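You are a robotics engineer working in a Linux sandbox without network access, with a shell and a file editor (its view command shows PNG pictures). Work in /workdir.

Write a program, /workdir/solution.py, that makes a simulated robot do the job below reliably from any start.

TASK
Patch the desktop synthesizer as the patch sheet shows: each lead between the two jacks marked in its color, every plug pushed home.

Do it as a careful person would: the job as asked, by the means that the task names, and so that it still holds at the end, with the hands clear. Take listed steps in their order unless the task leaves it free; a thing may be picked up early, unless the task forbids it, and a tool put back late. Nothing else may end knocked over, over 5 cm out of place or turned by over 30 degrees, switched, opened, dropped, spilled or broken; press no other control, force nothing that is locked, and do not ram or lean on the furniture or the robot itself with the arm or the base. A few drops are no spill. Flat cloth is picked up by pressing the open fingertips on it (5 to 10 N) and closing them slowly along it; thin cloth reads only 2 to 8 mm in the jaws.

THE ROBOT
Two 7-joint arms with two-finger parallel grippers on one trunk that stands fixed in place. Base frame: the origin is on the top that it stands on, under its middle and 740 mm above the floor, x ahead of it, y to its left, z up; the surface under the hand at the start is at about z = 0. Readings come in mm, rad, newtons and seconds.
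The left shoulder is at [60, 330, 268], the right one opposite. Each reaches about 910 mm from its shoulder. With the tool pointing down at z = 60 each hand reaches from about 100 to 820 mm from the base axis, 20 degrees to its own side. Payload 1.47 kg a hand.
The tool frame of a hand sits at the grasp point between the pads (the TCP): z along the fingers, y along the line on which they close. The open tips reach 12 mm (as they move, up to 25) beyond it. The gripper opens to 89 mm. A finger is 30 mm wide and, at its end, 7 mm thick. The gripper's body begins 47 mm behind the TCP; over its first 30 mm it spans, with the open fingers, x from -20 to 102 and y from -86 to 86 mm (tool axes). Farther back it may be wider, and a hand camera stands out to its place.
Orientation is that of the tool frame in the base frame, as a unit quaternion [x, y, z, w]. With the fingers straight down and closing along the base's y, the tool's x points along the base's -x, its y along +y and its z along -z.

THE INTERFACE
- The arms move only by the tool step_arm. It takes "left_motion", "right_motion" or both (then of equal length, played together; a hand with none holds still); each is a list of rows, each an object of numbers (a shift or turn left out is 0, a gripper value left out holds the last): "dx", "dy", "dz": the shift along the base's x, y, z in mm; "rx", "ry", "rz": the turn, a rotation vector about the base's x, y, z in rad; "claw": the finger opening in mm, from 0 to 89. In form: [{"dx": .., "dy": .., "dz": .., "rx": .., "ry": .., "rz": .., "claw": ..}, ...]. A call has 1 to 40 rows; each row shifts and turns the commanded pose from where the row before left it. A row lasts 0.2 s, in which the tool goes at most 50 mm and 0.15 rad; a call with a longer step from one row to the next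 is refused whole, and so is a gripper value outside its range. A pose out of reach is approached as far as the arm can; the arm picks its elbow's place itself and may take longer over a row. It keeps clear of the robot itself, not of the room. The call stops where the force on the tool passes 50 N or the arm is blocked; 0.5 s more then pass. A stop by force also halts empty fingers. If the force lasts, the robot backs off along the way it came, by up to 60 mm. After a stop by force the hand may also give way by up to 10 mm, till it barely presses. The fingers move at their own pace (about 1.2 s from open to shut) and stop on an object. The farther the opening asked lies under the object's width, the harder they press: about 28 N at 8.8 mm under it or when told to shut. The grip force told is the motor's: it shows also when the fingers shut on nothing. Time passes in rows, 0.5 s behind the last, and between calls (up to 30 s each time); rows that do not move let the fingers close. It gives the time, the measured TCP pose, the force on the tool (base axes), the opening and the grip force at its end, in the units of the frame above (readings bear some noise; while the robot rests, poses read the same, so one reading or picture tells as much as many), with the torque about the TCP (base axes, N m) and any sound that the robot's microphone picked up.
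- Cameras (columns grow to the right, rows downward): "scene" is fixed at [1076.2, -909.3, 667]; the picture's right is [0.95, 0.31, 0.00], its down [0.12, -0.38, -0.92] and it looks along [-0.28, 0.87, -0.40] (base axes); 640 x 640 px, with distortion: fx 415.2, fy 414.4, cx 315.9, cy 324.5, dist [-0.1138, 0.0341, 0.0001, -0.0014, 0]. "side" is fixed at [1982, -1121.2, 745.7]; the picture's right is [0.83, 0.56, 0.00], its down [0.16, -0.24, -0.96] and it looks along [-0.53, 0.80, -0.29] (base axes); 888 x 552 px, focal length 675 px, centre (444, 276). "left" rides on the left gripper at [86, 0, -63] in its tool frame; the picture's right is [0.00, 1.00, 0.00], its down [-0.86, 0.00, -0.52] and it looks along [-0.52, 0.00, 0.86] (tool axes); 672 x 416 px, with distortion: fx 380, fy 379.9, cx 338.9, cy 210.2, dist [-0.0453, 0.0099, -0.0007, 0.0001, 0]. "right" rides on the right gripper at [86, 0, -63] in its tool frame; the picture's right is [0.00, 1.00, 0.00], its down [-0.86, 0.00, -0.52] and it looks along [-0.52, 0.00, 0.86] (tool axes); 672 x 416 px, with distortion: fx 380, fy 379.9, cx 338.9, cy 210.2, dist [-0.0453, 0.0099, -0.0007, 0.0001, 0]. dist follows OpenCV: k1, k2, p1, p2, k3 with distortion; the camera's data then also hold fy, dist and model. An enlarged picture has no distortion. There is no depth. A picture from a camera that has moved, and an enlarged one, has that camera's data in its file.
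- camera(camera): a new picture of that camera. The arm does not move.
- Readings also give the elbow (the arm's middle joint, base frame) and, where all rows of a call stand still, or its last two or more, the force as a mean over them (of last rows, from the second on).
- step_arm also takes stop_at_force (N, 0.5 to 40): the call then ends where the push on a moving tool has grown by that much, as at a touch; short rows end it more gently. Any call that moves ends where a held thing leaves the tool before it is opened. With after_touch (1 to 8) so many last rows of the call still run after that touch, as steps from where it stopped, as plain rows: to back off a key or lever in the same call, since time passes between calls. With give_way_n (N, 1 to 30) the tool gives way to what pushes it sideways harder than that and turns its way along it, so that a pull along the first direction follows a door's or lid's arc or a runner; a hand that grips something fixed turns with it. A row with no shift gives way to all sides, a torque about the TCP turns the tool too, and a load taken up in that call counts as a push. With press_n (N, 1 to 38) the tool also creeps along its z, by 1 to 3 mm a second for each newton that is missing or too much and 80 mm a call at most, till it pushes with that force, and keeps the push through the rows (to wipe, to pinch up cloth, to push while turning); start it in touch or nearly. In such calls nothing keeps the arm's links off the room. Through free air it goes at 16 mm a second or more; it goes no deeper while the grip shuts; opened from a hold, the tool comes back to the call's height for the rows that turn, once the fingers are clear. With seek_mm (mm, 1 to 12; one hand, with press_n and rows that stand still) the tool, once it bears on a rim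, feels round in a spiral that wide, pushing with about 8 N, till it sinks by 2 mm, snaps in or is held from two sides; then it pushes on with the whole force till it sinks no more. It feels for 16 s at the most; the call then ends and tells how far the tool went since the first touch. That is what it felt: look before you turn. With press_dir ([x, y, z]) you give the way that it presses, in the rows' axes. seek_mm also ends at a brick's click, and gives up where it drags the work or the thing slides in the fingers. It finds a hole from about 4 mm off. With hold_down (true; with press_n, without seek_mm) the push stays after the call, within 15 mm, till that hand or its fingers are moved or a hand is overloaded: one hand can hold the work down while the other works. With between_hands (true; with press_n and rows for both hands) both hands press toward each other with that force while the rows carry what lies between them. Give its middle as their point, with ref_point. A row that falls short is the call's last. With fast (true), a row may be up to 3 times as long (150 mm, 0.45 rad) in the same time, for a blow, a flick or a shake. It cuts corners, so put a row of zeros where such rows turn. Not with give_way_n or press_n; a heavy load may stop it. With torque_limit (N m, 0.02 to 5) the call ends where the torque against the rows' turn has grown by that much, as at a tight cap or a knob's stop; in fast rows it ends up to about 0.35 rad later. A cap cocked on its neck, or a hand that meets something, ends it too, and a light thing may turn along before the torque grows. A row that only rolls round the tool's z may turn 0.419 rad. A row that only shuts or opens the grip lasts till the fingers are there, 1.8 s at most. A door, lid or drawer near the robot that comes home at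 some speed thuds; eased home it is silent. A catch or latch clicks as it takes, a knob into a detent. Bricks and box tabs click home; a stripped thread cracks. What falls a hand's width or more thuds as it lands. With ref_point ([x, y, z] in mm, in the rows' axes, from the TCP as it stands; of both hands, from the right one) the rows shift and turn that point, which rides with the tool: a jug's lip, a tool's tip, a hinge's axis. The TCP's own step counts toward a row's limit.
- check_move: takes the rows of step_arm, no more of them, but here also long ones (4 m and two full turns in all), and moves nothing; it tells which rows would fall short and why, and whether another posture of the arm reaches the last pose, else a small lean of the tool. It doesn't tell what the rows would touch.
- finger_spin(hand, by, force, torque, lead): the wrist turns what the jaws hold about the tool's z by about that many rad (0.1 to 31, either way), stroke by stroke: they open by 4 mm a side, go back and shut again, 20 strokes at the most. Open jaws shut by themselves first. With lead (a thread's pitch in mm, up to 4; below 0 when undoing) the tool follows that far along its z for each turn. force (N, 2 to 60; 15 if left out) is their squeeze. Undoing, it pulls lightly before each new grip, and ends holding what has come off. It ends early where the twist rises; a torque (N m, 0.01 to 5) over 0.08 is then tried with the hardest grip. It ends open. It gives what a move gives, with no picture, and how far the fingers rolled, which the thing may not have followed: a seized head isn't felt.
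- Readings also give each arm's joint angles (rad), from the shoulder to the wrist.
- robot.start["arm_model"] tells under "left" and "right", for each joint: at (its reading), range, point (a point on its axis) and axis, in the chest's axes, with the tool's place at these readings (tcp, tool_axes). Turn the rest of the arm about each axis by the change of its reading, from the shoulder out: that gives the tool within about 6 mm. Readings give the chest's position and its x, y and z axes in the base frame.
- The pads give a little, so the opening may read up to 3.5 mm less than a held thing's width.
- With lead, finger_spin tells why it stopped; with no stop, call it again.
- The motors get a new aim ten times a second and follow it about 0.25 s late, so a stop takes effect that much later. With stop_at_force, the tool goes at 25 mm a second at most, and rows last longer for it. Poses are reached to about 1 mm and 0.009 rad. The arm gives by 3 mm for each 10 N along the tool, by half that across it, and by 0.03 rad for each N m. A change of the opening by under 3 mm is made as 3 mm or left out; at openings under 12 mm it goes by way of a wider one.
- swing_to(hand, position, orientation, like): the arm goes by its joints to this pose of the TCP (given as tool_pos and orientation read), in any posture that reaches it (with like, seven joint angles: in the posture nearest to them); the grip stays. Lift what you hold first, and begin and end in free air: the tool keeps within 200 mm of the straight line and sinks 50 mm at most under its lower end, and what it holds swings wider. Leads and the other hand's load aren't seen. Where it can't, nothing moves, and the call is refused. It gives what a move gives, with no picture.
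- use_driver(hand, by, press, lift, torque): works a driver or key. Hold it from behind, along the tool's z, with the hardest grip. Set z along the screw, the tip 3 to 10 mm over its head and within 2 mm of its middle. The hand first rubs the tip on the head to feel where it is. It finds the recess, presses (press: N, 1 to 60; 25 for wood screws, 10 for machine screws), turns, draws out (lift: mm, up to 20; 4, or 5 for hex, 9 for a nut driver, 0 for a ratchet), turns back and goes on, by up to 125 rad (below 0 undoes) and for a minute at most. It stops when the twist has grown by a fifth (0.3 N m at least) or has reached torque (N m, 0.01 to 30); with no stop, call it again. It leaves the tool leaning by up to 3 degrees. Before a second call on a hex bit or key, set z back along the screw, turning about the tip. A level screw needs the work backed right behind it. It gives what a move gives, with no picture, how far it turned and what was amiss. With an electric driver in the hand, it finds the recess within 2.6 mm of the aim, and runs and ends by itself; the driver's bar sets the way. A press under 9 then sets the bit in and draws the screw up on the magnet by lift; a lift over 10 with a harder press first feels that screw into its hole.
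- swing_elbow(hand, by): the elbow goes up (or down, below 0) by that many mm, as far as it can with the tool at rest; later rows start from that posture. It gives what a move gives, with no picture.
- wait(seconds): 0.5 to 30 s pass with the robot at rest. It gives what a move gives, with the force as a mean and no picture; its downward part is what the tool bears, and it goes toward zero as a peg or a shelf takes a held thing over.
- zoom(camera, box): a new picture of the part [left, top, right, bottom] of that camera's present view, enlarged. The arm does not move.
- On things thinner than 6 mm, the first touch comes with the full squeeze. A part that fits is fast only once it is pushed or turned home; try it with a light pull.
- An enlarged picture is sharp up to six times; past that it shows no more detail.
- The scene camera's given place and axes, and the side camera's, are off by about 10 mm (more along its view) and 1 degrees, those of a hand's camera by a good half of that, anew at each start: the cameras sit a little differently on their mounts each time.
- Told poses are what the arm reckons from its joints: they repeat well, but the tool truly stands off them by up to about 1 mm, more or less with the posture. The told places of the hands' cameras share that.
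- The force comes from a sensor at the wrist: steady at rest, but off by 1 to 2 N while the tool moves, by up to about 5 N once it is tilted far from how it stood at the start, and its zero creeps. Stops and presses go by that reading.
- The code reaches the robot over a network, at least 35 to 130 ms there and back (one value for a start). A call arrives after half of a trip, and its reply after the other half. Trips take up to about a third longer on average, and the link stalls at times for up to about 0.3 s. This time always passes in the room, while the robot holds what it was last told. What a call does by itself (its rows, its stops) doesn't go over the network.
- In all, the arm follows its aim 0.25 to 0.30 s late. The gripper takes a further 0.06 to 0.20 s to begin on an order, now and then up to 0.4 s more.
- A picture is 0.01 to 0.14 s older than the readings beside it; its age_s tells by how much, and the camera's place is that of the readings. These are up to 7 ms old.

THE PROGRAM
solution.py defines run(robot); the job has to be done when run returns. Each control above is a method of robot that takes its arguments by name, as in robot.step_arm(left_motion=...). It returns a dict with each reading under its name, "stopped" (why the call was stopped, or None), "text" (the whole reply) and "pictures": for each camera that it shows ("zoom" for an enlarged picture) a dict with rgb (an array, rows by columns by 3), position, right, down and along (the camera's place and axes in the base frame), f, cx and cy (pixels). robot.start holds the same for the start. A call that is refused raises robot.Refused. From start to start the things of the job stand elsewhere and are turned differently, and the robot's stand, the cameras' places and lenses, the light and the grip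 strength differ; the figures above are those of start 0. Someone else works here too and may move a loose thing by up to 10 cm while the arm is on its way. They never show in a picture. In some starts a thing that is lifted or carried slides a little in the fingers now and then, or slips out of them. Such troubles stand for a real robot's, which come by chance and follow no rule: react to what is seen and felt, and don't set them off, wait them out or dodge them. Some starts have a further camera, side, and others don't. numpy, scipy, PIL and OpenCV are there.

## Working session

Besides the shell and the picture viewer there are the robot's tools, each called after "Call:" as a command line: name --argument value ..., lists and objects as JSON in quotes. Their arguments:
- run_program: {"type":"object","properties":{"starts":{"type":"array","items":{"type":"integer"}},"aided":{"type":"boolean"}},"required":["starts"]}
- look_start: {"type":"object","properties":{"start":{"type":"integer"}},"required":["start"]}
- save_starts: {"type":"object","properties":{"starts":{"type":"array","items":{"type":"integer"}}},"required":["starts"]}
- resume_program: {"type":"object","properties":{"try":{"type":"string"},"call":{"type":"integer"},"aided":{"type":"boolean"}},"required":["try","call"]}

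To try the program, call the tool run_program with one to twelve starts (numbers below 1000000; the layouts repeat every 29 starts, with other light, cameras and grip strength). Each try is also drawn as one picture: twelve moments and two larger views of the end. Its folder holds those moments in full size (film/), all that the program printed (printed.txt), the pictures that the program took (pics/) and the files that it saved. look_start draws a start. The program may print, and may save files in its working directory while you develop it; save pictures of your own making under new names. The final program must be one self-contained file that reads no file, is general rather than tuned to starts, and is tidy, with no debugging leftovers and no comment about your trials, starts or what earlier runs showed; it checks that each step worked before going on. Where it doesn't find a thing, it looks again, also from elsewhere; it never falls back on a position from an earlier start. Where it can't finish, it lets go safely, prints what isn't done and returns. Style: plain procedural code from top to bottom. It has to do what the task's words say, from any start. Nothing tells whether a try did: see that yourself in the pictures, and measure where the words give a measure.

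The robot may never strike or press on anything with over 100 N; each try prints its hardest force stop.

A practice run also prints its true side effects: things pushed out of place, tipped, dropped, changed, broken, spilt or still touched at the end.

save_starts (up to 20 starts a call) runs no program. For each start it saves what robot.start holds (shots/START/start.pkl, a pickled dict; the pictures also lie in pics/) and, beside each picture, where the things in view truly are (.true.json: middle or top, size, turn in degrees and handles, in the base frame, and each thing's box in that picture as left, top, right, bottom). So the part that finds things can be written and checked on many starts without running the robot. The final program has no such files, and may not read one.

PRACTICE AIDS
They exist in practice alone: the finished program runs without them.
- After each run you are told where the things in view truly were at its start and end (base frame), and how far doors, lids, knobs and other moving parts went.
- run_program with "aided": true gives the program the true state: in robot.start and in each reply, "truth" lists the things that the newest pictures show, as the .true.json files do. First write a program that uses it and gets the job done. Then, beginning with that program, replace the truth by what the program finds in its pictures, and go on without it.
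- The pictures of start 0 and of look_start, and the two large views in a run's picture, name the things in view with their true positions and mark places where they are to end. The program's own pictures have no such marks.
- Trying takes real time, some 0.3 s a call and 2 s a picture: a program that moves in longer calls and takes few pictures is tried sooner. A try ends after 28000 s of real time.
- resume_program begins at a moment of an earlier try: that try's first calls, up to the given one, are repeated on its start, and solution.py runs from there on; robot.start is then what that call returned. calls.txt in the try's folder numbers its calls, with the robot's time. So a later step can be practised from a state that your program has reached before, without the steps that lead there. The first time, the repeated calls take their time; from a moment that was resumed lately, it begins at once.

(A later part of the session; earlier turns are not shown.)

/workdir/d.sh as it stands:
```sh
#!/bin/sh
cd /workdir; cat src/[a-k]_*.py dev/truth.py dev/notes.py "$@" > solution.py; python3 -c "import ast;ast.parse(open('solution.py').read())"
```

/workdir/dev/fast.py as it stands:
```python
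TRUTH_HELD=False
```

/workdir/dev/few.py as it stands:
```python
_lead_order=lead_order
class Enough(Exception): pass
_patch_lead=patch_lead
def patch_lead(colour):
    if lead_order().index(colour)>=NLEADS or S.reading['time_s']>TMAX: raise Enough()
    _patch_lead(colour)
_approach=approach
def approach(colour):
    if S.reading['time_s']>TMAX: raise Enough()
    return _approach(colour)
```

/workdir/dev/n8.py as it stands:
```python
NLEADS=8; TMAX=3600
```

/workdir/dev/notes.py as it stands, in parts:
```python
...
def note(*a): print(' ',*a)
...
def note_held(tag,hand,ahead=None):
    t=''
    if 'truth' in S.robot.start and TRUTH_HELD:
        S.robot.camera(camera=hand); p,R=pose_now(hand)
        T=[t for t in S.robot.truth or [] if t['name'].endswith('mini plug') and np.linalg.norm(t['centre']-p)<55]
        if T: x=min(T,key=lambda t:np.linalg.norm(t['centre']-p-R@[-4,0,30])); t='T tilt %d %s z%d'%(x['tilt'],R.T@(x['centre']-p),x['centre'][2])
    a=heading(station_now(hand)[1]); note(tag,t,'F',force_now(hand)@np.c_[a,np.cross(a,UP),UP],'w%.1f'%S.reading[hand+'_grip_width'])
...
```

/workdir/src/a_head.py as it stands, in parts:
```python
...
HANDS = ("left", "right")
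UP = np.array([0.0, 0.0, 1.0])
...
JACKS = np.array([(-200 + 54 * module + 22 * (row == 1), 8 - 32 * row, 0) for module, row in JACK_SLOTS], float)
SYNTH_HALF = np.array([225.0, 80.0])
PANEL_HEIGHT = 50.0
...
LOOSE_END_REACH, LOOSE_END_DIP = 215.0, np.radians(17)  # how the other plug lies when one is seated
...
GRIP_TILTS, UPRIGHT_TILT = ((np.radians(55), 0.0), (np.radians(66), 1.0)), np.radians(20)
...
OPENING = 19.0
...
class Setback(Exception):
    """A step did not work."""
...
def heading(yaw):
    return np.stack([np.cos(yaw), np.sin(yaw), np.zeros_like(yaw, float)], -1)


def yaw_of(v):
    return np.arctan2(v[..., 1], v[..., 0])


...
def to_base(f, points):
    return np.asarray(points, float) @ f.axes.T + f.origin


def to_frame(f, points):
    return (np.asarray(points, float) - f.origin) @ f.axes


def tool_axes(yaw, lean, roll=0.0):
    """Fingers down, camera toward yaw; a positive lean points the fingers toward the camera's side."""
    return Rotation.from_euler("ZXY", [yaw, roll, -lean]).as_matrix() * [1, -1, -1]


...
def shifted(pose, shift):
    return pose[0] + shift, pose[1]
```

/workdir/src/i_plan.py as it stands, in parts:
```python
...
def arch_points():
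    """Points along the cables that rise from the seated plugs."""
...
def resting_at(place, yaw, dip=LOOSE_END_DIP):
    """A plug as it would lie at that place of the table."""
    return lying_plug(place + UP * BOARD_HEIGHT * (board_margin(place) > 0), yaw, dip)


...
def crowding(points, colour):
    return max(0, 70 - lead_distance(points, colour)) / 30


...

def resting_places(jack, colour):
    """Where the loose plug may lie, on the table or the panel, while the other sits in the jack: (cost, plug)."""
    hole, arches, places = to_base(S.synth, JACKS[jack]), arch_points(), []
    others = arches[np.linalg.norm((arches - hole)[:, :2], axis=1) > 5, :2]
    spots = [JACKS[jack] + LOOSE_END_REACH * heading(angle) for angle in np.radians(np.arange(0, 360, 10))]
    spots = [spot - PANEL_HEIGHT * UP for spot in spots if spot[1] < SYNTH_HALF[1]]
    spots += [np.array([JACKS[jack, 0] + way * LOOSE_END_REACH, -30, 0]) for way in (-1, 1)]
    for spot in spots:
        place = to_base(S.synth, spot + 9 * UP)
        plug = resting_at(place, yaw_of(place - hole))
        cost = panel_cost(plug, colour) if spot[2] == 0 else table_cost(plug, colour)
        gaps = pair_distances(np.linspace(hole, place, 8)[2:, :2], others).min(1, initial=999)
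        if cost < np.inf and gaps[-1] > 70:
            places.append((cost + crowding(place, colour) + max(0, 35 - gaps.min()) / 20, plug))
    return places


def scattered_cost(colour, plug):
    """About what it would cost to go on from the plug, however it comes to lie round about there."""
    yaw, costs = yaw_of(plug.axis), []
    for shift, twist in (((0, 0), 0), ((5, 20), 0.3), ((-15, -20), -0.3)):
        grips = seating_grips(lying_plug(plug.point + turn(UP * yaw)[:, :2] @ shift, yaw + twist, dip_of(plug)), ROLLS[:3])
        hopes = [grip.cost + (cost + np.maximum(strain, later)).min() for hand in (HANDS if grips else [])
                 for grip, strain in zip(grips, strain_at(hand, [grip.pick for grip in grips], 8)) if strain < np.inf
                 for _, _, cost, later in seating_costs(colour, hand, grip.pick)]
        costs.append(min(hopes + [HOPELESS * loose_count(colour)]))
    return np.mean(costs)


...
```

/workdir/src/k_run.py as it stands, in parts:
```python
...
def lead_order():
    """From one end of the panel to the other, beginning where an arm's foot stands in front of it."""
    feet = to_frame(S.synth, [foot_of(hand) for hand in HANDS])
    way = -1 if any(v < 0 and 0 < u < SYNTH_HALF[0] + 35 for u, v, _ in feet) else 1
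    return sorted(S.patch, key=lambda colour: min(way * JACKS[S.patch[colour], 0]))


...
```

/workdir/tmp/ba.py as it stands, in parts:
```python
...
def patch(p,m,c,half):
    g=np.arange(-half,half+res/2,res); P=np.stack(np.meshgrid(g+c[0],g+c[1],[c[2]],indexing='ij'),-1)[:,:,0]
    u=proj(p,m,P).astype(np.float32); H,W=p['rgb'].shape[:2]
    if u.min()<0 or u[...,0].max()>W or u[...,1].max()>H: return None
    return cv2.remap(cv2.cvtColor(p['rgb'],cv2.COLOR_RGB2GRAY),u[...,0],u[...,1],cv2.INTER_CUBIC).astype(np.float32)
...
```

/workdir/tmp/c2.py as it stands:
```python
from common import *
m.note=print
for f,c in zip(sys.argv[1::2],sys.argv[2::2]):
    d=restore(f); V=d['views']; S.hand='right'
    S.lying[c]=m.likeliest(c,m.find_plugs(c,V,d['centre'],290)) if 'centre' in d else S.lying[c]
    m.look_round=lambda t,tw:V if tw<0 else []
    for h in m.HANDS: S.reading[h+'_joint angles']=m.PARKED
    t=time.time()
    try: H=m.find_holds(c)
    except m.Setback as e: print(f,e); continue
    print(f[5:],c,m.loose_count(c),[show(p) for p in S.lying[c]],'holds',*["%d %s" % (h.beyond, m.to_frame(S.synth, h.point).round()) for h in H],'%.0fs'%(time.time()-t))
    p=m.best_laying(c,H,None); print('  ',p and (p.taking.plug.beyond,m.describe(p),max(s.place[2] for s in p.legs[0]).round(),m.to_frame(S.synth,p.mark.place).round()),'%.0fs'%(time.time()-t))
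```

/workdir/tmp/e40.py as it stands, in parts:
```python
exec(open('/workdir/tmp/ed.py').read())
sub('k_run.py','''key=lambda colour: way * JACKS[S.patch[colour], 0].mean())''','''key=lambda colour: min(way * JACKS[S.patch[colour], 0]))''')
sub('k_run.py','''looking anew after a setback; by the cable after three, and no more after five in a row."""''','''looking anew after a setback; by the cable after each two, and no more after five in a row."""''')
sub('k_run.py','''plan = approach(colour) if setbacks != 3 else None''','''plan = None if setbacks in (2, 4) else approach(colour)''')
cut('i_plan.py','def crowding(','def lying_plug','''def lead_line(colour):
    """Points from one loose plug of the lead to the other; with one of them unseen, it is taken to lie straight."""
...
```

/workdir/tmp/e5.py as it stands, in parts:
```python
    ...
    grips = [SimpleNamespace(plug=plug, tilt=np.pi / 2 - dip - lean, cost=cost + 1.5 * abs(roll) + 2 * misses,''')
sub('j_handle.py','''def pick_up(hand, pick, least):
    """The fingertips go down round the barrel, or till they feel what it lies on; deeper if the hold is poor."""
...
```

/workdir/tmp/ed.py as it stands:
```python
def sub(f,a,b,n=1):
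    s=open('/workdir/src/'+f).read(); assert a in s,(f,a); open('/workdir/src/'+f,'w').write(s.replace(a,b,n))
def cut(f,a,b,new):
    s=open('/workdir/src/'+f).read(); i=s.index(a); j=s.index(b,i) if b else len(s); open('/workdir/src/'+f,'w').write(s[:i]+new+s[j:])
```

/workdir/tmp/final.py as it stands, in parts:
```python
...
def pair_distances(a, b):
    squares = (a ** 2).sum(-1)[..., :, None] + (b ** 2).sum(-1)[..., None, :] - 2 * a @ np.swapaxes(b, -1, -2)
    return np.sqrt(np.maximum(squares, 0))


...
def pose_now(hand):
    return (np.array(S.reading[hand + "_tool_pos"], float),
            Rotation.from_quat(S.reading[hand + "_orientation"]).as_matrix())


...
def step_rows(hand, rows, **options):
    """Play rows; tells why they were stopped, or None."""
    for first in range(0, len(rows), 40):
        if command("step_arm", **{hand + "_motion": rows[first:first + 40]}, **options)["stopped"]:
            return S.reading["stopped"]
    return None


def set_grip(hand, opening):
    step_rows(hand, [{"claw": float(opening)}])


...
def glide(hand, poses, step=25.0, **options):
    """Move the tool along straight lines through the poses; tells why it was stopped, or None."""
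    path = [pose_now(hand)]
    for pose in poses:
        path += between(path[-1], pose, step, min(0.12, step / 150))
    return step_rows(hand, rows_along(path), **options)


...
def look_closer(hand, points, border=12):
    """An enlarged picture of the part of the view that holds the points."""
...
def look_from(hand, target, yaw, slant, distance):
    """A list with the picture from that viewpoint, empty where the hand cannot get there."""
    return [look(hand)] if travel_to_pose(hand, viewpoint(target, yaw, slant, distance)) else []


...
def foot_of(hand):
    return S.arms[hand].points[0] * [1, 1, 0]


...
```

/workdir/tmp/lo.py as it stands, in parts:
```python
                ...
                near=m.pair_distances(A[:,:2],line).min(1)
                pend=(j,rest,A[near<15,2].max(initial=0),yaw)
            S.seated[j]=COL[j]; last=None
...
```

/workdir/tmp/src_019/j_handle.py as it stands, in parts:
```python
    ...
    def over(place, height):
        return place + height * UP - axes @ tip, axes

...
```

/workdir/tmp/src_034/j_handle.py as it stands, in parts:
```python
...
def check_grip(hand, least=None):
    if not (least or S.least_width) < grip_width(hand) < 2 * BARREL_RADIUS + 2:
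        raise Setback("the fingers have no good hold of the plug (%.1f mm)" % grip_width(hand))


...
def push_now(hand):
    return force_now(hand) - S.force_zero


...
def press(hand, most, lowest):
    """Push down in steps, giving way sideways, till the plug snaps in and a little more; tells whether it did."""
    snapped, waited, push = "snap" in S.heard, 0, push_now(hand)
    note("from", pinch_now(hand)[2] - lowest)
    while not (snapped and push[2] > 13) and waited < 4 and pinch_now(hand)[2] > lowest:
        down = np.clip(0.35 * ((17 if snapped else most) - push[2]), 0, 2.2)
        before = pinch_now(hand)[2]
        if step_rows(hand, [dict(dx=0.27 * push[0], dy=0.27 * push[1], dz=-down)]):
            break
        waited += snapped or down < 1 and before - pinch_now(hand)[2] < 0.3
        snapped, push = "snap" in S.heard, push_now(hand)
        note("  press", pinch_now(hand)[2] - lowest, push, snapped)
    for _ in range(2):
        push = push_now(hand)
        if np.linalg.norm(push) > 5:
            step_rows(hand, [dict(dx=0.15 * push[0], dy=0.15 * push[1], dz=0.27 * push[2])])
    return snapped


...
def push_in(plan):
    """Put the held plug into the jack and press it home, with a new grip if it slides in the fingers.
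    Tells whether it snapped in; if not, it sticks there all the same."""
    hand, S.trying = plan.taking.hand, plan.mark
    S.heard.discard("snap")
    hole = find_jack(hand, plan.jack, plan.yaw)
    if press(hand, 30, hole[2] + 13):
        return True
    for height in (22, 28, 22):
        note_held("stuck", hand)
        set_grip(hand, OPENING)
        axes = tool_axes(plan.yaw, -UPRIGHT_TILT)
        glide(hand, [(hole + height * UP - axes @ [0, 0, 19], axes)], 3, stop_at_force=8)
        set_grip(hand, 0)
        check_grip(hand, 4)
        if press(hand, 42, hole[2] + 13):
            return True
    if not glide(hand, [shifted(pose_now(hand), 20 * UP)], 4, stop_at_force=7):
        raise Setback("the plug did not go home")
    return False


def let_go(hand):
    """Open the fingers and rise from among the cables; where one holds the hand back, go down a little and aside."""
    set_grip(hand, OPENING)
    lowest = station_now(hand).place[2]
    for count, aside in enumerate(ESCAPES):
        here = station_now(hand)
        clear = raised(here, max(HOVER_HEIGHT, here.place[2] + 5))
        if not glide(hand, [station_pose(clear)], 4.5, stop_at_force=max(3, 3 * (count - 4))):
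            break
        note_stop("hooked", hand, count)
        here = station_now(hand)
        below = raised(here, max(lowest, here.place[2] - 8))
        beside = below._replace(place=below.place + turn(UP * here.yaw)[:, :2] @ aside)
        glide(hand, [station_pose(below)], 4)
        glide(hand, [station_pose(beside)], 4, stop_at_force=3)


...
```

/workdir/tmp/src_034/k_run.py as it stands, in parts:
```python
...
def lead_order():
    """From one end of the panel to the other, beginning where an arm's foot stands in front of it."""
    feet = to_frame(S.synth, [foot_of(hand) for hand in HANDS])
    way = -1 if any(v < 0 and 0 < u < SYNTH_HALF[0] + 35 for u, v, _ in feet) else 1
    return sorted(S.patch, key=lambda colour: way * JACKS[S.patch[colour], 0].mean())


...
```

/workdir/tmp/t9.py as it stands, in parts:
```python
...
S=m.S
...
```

```bash
cd /workdir && cat > tmp/e41.py <<'E'
exec(open('/workdir/tmp/ed.py').read())
sub('k_run.py','''key=lambda colour: min(way * JACKS[S.patch[colour], 0]))''','''key=lambda colour: way * JACKS[S.patch[colour], 0].mean())''')
cut('i_plan.py','def resting_places(','def scattered_cost','''def crossing(hole, place, arches):
    """What speaks against a cable's running from the jack to the place: the others that it nears, or has to climb over."""
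    gaps = pair_distances(np.linspace(hole, place, 22)[1:, :2], arches[:, :2])
    if gaps[-1].min(initial=999) < 70:
        return np.inf
    climb = arches[gaps.min(0) < 15, 2].max(initial=0) - PANEL_HEIGHT
    return max(0, 35 - gaps[5:].min(initial=999)) / 20 + np.interp(climb, (80, 125), (0, 2.5))


def resting_places(jack, colour):
    """Where the loose plug may lie, on the table or the panel, while the other sits in the jack: (cost, plug)."""
    hole, arches, places = to_base(S.synth, JACKS[jack]), arch_points(), []
    others = arches[np.linalg.norm((arches - hole)[:, :2], axis=1) > 5]
    spots = [JACKS[jack] + LOOSE_END_REACH * heading(angle) for angle in np.radians(np.arange(0, 360, 10))]
    spots = [spot - PANEL_HEIGHT * UP for spot in spots if spot[1] < SYNTH_HALF[1]]
    spots += [np.array([JACKS[jack, 0] + way * LOOSE_END_REACH, -30, 0]) for way in (-1, 1)]
    for spot in spots:
        place = to_base(S.synth, spot + 9 * UP)
        plug = resting_at(place, yaw_of(place - hole))
        cost = (panel_cost if spot[2] == 0 else table_cost)(plug, colour) + crossing(hole, place, others)
        if cost < np.inf:
            places.append((cost + crowding(place, colour), plug))
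    return places


''')
E
python3 tmp/e41.py && grep -n "arch_points\|def arch" src/i_plan.py | head -3; sed -i 's/A\[near<15,2\]/A[near<15,2]/' tmp/lo.py; ./b.sh dev/truth.py && (python3 tmp/t9.py 6 26 25 > tmp/oa.txt & python3 tmp/t9.py 9 0 7 > tmp/ob.txt; wait; cat tmp/oa.txt tmp/ob.txt | sed 's/ r0 / /g; s/ [0-9]*s\b//g')
```

```text
125:    grips, arches = [], arch_points()
172:def arch_points():
231:        stations, arches = [seating_stations(jack, yaw) for yaw in S.synth.yaw + JACK_YAWS], arch_points()
start 6 feet [-503. -193.  157. -176.]
whi move right 7.79 roll 0.0 [([269., 140.])] | r j15 5.9 t55 yaw 80 H 345 rest [-132 -130 -41] -160 | r j18 2.2 t55 yaw 20 H 150 
blu r j11 4.9 t55 yaw 60 H 345 rest [-148 -132 -41] -150 | l j17 2.6 t55 yaw 100 H 204 
pur r j13 4.7 t55 yaw 20 H 365 rest [-145 -30  9] -170 | r j12 1.3 t55 yaw -180 H 172 
pin r j9 6.2 t54 yaw 60 H 470 rest [-224 -164 -41] -150 | r j14 2.4 t55 yaw 80 H 225 
gre r j7 4.4 t54 yaw 60 H 345 rest [-294 -130 -32] -160 | r j10 1.4 t55 yaw 160 H 225 
yel r j8 5.5 t55 r-16 yaw 20 H 470 rest [-203 -130 -41] -140 | r j3 1.1 t55 yaw -160 H 135 
ora r j4 4.8 t66 yaw -60 H 345 rest [-348  18 -32] 160 | r j5 1.4 t55 yaw 160 H 224 
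red r j2 1.9 t55 yaw 20 H 345 rest [-284 -157 -32] -130 | r j1 0.4 t55 yaw -140 H 135 
start 26 feet [-493. -149.  166. -176.]
whi r j15 7.4 t66 yaw 80 H 345 rest [-132 -130 -41] -160 | r j18 2.1 t55 yaw 20 H 150 
blu r j11 5.2 t55 yaw 60 H 345 rest [-148 -132 -41] -150 | l j17 2.4 t55 yaw 80 H 204 
pur l j13 4.3 t55 yaw -20 H 365 rest [-145 -30  9] -170 | l j12 1.5 t55 yaw -180 H 172 
pin r j9 6.3 t55 yaw 60 H 540 rest [-224 -164 -41] -150 | l j14 2.0 t55 yaw 60 H 225 
gre r j7 4.9 t55 yaw 60 H 345 rest [-294 -130 -32] -160 | r j10 1.4 t55 yaw 160 H 225 
yel r j8 6.0 t66 yaw 20 H 540 rest [-203 -130 -41] -140 | r j3 1.0 t55 yaw -160 H 135 
ora r j4 3.5 t55 yaw -80 H 345 rest [-332  51 -32] 150 | r j5 1.3 t55 yaw 160 H 224 
red r j2 2.0 t55 yaw 20 H 345 rest [-311 -130 -32] -140 | r j1 0.4 t55 yaw -140 H 135 
start 25 feet [-208. -184.  452. -155.]
red move left 5.48 roll 0.0 [([-329., 175.])] | l j1 3.5 t55 yaw 100 H 345 rest [ -14 -164 -41] -30 | r j2 0.9 t55 yaw -40 H 135 
ora l j5 5.5 t66 yaw 160 H 470 rest [ 73 -130 -41] -40 | r j4 1.1 t55 yaw -40 H 225 
yel l j8 4.1 t55 yaw 160 H 345 rest [ 127 -130 -41] -40 | r j3 1.8 t55 yaw -60 H 225 
gre l j10 6.2 t66 yaw 160 H 540 rest [ 181 -130 -41] -40 | r j7 1.3 t55 yaw -60 H 225 
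pin l j14 3.6 t55 yaw 40 H 345 rest [ -46 -189 -41] -130 | l j9 2.6 t55 yaw -60 H 217 
pur move left 6.07 roll 0.0 [([-369., 168.])] | l j13 4.5 t55 yaw 160 H 540 rest [ 208 -157 -41] -50 | l j12 1.1 t55 yaw -40 H 215 
blu l j17 3.5 t55 yaw 20 H 345 rest [ -62 -164 -41] -150 | l j11 2.9 t55 r-16 yaw -80 H 225 
whi l j18 3.8 t55 yaw 160 H 345 rest [ 316 -157 -32] -50 | r j15 2.4 t55 r16 yaw -100 H 224 
start 9 feet [-511. -170.  148. -200.]
whi move right 6.75 roll 0.0 [([284., 108.])] | r j15 5.1 t55 yaw 60 H 345 rest [-132 -130 -41] -160 | r j18 2.1 t55 yaw 20 H 150 
blu r j17 3.9 t54 yaw 80 H 345 rest [ -41 -194 -41] -140 | l j11 0.9 t55 yaw -140 H 135 
pur r j13 3.8 t54 yaw 20 H 365 rest [-145 -30  9] -170 | r j12 1.3 t55 yaw -180 H 172 
pin r j9 6.5 t66 yaw 60 H 540 rest [-240 -130 -41] -160 | r j14 2.2 t55 yaw 60 H 225 
gre r j7 4.3 t55 yaw 60 H 345 rest [-294 -130 -33] -160 | r j10 1.4 t55 yaw 160 H 225 
yel move right 6.26 roll 0.0 [([319., 166.])] | r j8 5.1 t55 yaw 20 H 540 rest [-203 -130 -41] -140 | r j3 1.2 t55 yaw -160 H 135 
ora r j4 4.0 t55 yaw -80 H 345 rest [-348  18 -33] 160 | r j5 1.4 t55 yaw 160 H 224 
red r j2 1.8 t55 yaw 20 H 345 rest [-311 -130 -33] -140 | r j1 0.4 t55 yaw -140 H 135 
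start 0 feet [ 215.  347. -445.  342.]
red l j1 1.1 t55 yaw 140 H 345 rest [ -14 -164 -41] -30 | l j2 0.5 t55 yaw 0 H 135 
ora r j5 2.5 t55 yaw 20 H 345 rest [-200 -178 -41] -120 | r j4 0.5 t55 yaw -100 H 135 
yel l j8 2.4 t55 yaw 20 H 345 rest [-176 -157 -41] -130 | r j3 1.3 t55 yaw -60 H 225 
gre r j10 1.3 t55 yaw 20 H 345 rest [-122 -157 -41] -130 | r j7 0.5 t55 yaw -100 H 220 
pin l j14 1.5 t55 yaw 0 H 345 rest [ -73 -162 -41] -140 | l j9 0.8 t55 yaw -100 H 216 
pur r j12 3.9 t55 yaw 40 H 345 rest [-170 -164 -41] -150 | r j13 1.1 t55 yaw 20 H 214 
blu l j17 2.9 t55 yaw 0 H 345 rest [ -62 -164 -41] -150 | l j11 1.8 t55 yaw -80 H 225 
whi l j18 2.1 t55 yaw 160 H 345 rest [ 316 -157 -32] -50 | l j15 0.9 t55 yaw -100 H 224 
start 7 feet [ 234.  423. -417.  314.]
red r j1 1.4 t55 yaw -180 H 345 rest [ -14 -164 -41] -30 | r j2 0.6 t55 yaw 20 H 135 
ora r j4 2.3 t55 yaw -140 H 365 rest [ 69 -30  9] 7 | r j5 0.3 t55 yaw 20 H 135 
yel l j8 3.8 t55 yaw 160 H 345 rest [ 100 -157 -41] -50 | l j3 1.0 t55 yaw -60 H 225 
gre r j10 1.8 t55 yaw 20 H 345 rest [-122 -157 -41] -130 | r j7 0.4 t55 yaw -100 H 221 
pin l j14 3.8 t65 yaw 40 H 345 rest [ -94 -131 -41] -150 | l j9 0.8 t55 yaw -100 H 217 
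pur r j12 2.8 t55 yaw 0 H 345 rest [-170 -163 -41] -150 | r j13 0.8 t55 yaw 20 H 215 
blu l j17 4.0 t55 yaw 60 H 345 rest [ -62 -163 -41] -150 | l j11 1.8 t55 yaw -80 H 225 
whi l j18 3.3 t55 yaw 160 H 345 rest [ 364 -100 -32] -30 | l j15 0.9 t55 yaw -100 H 224 
```

```bash
cd /workdir && cat > tmp/e42.py <<'E'
exec(open('/workdir/tmp/ed.py').read())
sub('j_handle.py','''till the plug snaps in and a little more; tells whether it did."""
    snapped, waited, push = "snap" in S.heard, 0, push_now(hand)''','''till the plug snaps in and a little more; gives the hardest push."""
    snapped, waited, push, hardest = "snap" in S.heard, 0, push_now(hand), 0''')
sub('j_handle.py','''        if step_rows(hand, [dict(dx=0.27 * push[0], dy=0.27 * push[1], dz=-down)]):
            break
''','''        if step_rows(hand, [dict(dx=0.27 * push[0], dy=0.27 * push[1], dz=-down)]):
            hardest = most
            break
''')
sub('j_handle.py','''        snapped, push = "snap" in S.heard, push_now(hand)
''','''        snapped, push = "snap" in S.heard, push_now(hand)
        hardest = max(hardest, push[2])
''')
sub('j_handle.py','''dz=0.27 * push[2])])
    return snapped''','''dz=0.27 * push[2])])
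    return hardest''')
cut('j_handle.py','    if press(hand, 30,','def let_go','''    press(hand, 30, hole[2] + 13)
    for height, enough in ((22, 38), (28, 38), (22, 0)):
        if "snap" in S.heard:
            break
        note_held("stuck", hand)
        set_grip(hand, OPENING)
        axes = tool_axes(plan.yaw, -UPRIGHT_TILT)
        glide(hand, [(hole + height * UP - axes @ [0, 0, 19], axes)], 3, stop_at_force=8)
        set_grip(hand, 0)
        check_grip(hand, 4)
        blocked = press(hand, 42, hole[2] + 13) >= enough and "snap" not in S.heard
        if blocked and not glide(hand, [shifted(pose_now(hand), 20 * UP)], 4, stop_at_force=7):
            raise Setback("the plug did not go home")
    return "snap" in S.heard


''')
sub('j_handle.py','''with a new grip if it slides in the fingers.
    Tells whether''','''with a new grip if it slides in the fingers.
    One that is blocked, as by a cable under it, is drawn out again.  Tells whether''')
E
python3 tmp/e42.py; sed -n '/^def push_in/,/^def let_go/p' src/j_handle.py | head -5; awk '$1>1515 && $1<1700' runs/034_start325/log.txt | grep -v found | cut -c1-170 | head -24; grep -B8 -A6 "STOP" runs/034_start338/log.txt | cut -c1-150 | head -50
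```

```text
def push_in(plan):
    """Put the held plug into the jack and press it home, with a new grip if it slides in the fingers.
    One that is blocked, as by a cable under it, is drawn out again.  Tells whether it snapped in; if not, it sticks there all the same."""
    hand, S.trying = plan.taking.hand, plan.mark
    S.heard.discard("snap")
1521.4   seen 0.95 [-237.1 -171.6  -40.1] yaw 174 dip -18 off 42 
1521.4   plan green move right 4.44 roll 0.0 [array([-294.,   18.])]
1541.0   then move right 4.36 roll 0.0 [array([-294.,   18.])]
1547.2   touched at [-0.3  0.3  4.8]
1548.1   STOP stopped in row 1 (right hand): the force on the tool passed its limit at 50 N (the readings are from after the stop); the commanded pose is now the measured
1549.3   picked  F [-0.3  0.   2.5] w9.5
1549.3   SOUND ['heard: thud']
1549.3   STOP stopped in row 28 (right hand): the held thing left the tool; the commanded pose is now the measured one
1561.4   felt 7 10 [-288.    3.   60.] F [-0.2  0.3  0.2] the held thing left the tool; the commanded pose is now th
1561.4   == felt 9 real 3118 cpu 116
1561.4 The green lead: the fingers have no good hold of the plug (0.0 mm)
1561.4   == fail_green 9 real 3119 cpu 116
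1654.2   plan green r j10 1.4 t55 r0 yaw 160 H 225 
1666.2   seen 0.95 [-291.5  -19.5  -28.9] yaw 136 dip 17 off 2 
1666.2   plan green r j10 1.3 t55 r0 yaw 160 H 225 
1668.0   then r j10 1.3 t55 r0 yaw 160 H 225 
1674.7   picked  F [ 0.2 -0.5  0.4] w11.5
1257.3     press 5.97 [-1.4  0.3 26.2] False
1258.1     press 5.31 [ 0.   0.4 27.2] False
1259.0     press 4.94 [-0.1  0.5 27.7] False
1259.9     press 4.94 [-0.2  0.5 28. ] False
1260.8     press 3.95 [-0.4 -0.6 28.3] False
1261.7     press 3.44 [-1.2  0.5 29.3] False
1262.6     press 3.44 [-1.3  0.5 29.2] False
1263.5     press 3.34 [-1.3  0.5 29.3] False
1263.5   STOP stopped in row 1 (left hand): the force on the tool passed its limit at 50 N (the readings are from after the stop); the commanded pose 
1264.6   stuck  F [ 0.9 -0.5 -0.9] w11.1
1269.1   from 9.85
1270.0     press 9.86 [-2.   0.3  4.5] False
1270.8     press 9.80 [-1.7  0.6  7.7] False
1271.7     press 8.60 [-2.4  0.6 10.2] False
1272.6     press 6.98 [-0.4  0.9 10. ] False
```

```bash
cd /workdir && python3 - <<'E'
exec(open('/workdir/tmp/ed.py').read())
sub('j_handle.py','''    One that is blocked, as by a cable under it, is drawn out again.  Tells whether it snapped in; if not, it sticks there all the same."""''','''    One that is blocked, as by a cable under it, is drawn out again.
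    Tells whether it snapped in; if not, it sticks there all the same."""''')
E
./b.sh dev/truth.py; R=runs/034_start; (python3 tmp/c2.py ${R}345/views/1684_cable.pkl blue ${R}344/views/2766_cable.pkl blue ${R}345/views/3049_cable.pkl pink ${R}345/views/3412_cable.pkl pink > tmp/oa.txt & python3 tmp/c2.py ${R}328/views/1355_cable.pkl pink ${R}345/views/1317_cable.pkl white ${R}334/views/1918_cable.pkl pink ${R}345/views/2297_cable.pkl purple > tmp/ob.txt; wait; cat tmp/oa.txt tmp/ob.txt)
```

```text
034_start345/views/1684_cable.pkl blue 1 ['0.93 [ -54 -176  -42] y-170 d-11'] holds 2s
   None 2s
034_start344/views/2766_cable.pkl blue 1 [] holds 192 [ 80. -82.  59.] 1s
   (np.float64(192.0), 'move left 5.91 roll 0.0 [array([326.,  18.])]', np.float64(138.0), array([152., -46.,  63.])) 5s
034_start345/views/3049_cable.pkl pink 1 ['0.76 [  47 -145  -25] y-175 d65'] holds 174 [128. -70.  81.] 4s
   (np.float64(174.0), 'move left 9.41 roll 0.0 [array([307., -24.])]', np.float64(141.0), array([150., -24.,  57.])) 9s
034_start345/views/3412_cable.pkl pink 1 ['0.75 [  45 -146  -27] y-176 d63'] holds 184 [129. -67.  83.] 2s
   None 9s
034_start328/views/1355_cable.pkl pink 1 ['0.97 [  16 -143  -40] y141 d18'] holds 168 [  89. -106.   58.] 192 [ 87. -83.  66.] 4s
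   (np.float64(168.0), 'move left 7.84 roll -0.0 [array([ -46., -189.])]', np.float64(121.0), array([ 51., -73.,  46.])) 8s
034_start345/views/1317_cable.pkl white 1 ['0.79 [246 -29 -36] y72 d12'] holds 192 [122. -76.  51.] 168 [139. -85.  38.] 4s
   (np.float64(192.0), 'move left 8.86 roll -0.3 [array([272.,  18.])]', np.float64(142.0), array([108., -42.,  67.])) 11s
034_start334/views/1918_cable.pkl pink 1 ['0.77 [  13 -145  -43] y132 d12'] holds 158 [  77. -120.   48.] 192 [ 79. -85.  64.] 4s
   (np.float64(158.0), 'move right 8.57 roll 0.6 [array([ -46., -189.])]', np.float64(115.0), array([ 53., -74.,  40.])) 11s
034_start345/views/2297_cable.pkl purple 1 ['0.86 [-35 -91 -30] y-22 d53'] holds 160 [-19. -18.  65.] 184 [  4. -10.  66.] 3s
   (np.float64(160.0), 'move left 5.23 roll -0.0 [array([-145.,  -30.])]', np.float64(167.0), array([-3., -5., 92.])) 7s
```

```bash
cd /workdir && cat dev/truth.py | head -20; cat > dev/end.py <<'E'
_check_panel=check_panel
def check_panel():
    _check_panel()
    if len(S.seated)<16 or 'truth' not in S.robot.start: return
    hand=min(HANDS,key=lambda h:np.linalg.norm(pose_now(h)[0]-S.synth.origin)); Z={}
    look_from(hand,to_base(S.synth,[0,-24,0]),yaw_of(S.synth.origin-foot_of(hand))+0.4,0.2,420)
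    for u in(-170,-90,0,60,140):
        look_closer(hand,to_base(S.synth,[[u+a,v,z] for a in(-50,50) for v in(-70,20) for z in(0,30)]))
        for t in S.robot.truth or []:
            if t['name'].endswith('mini plug'):
                p=to_frame(S.synth,np.array(t['centre'],float)); j=int(np.linalg.norm((JACKS-p)[:,:2],axis=1).argmin())
                Z[j]='%s%d:%.1f%s'%(t['name'][:2],j,t['centre'][2],'' if np.linalg.norm((JACKS[j]-p)[:2])<4 and t['name'].startswith(S.seated.get(j,'?')) else '!!')
    note('TRUTH',len(Z),*[Z[j] for j in sorted(Z)])
E
echo "NLEADS=8; TMAX=4200" > dev/n8.py; ./d.sh dev/n8.py dev/few.py dev/fast.py dev/end.py; cp -r src tmp/src_035
```

```text
def true_plugs(truths,colour):
    """plugs of that colour from truth lists (latest wins)"""
    out=[]
    for T in truths[::-1]:
        if not T: continue
        L=[t for t in T if t['name']==colour+' mini lead']
        for t in T:
            if t['name']==colour+' mini plug':
                c=np.array(t['centre'],float)
                if any(np.linalg.norm(c-o.centre)<15 for o in out): continue
                LL=L or [t for U in truths[::-1] if U for t in U if t['name']==colour+' mini lead']
                if not LL: continue
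                e=min((np.array(x,float) for x in LL[0]['corners']),key=lambda x:np.linalg.norm(x-c))
                ax=unit(c-e)
                if t['tilt']==90: ax=unit(ax*[1,1,0]); c[2]-=.5
                out.append(SimpleNamespace(centre=c,axis=ax,point=c-6.5*ax))
    return out
```

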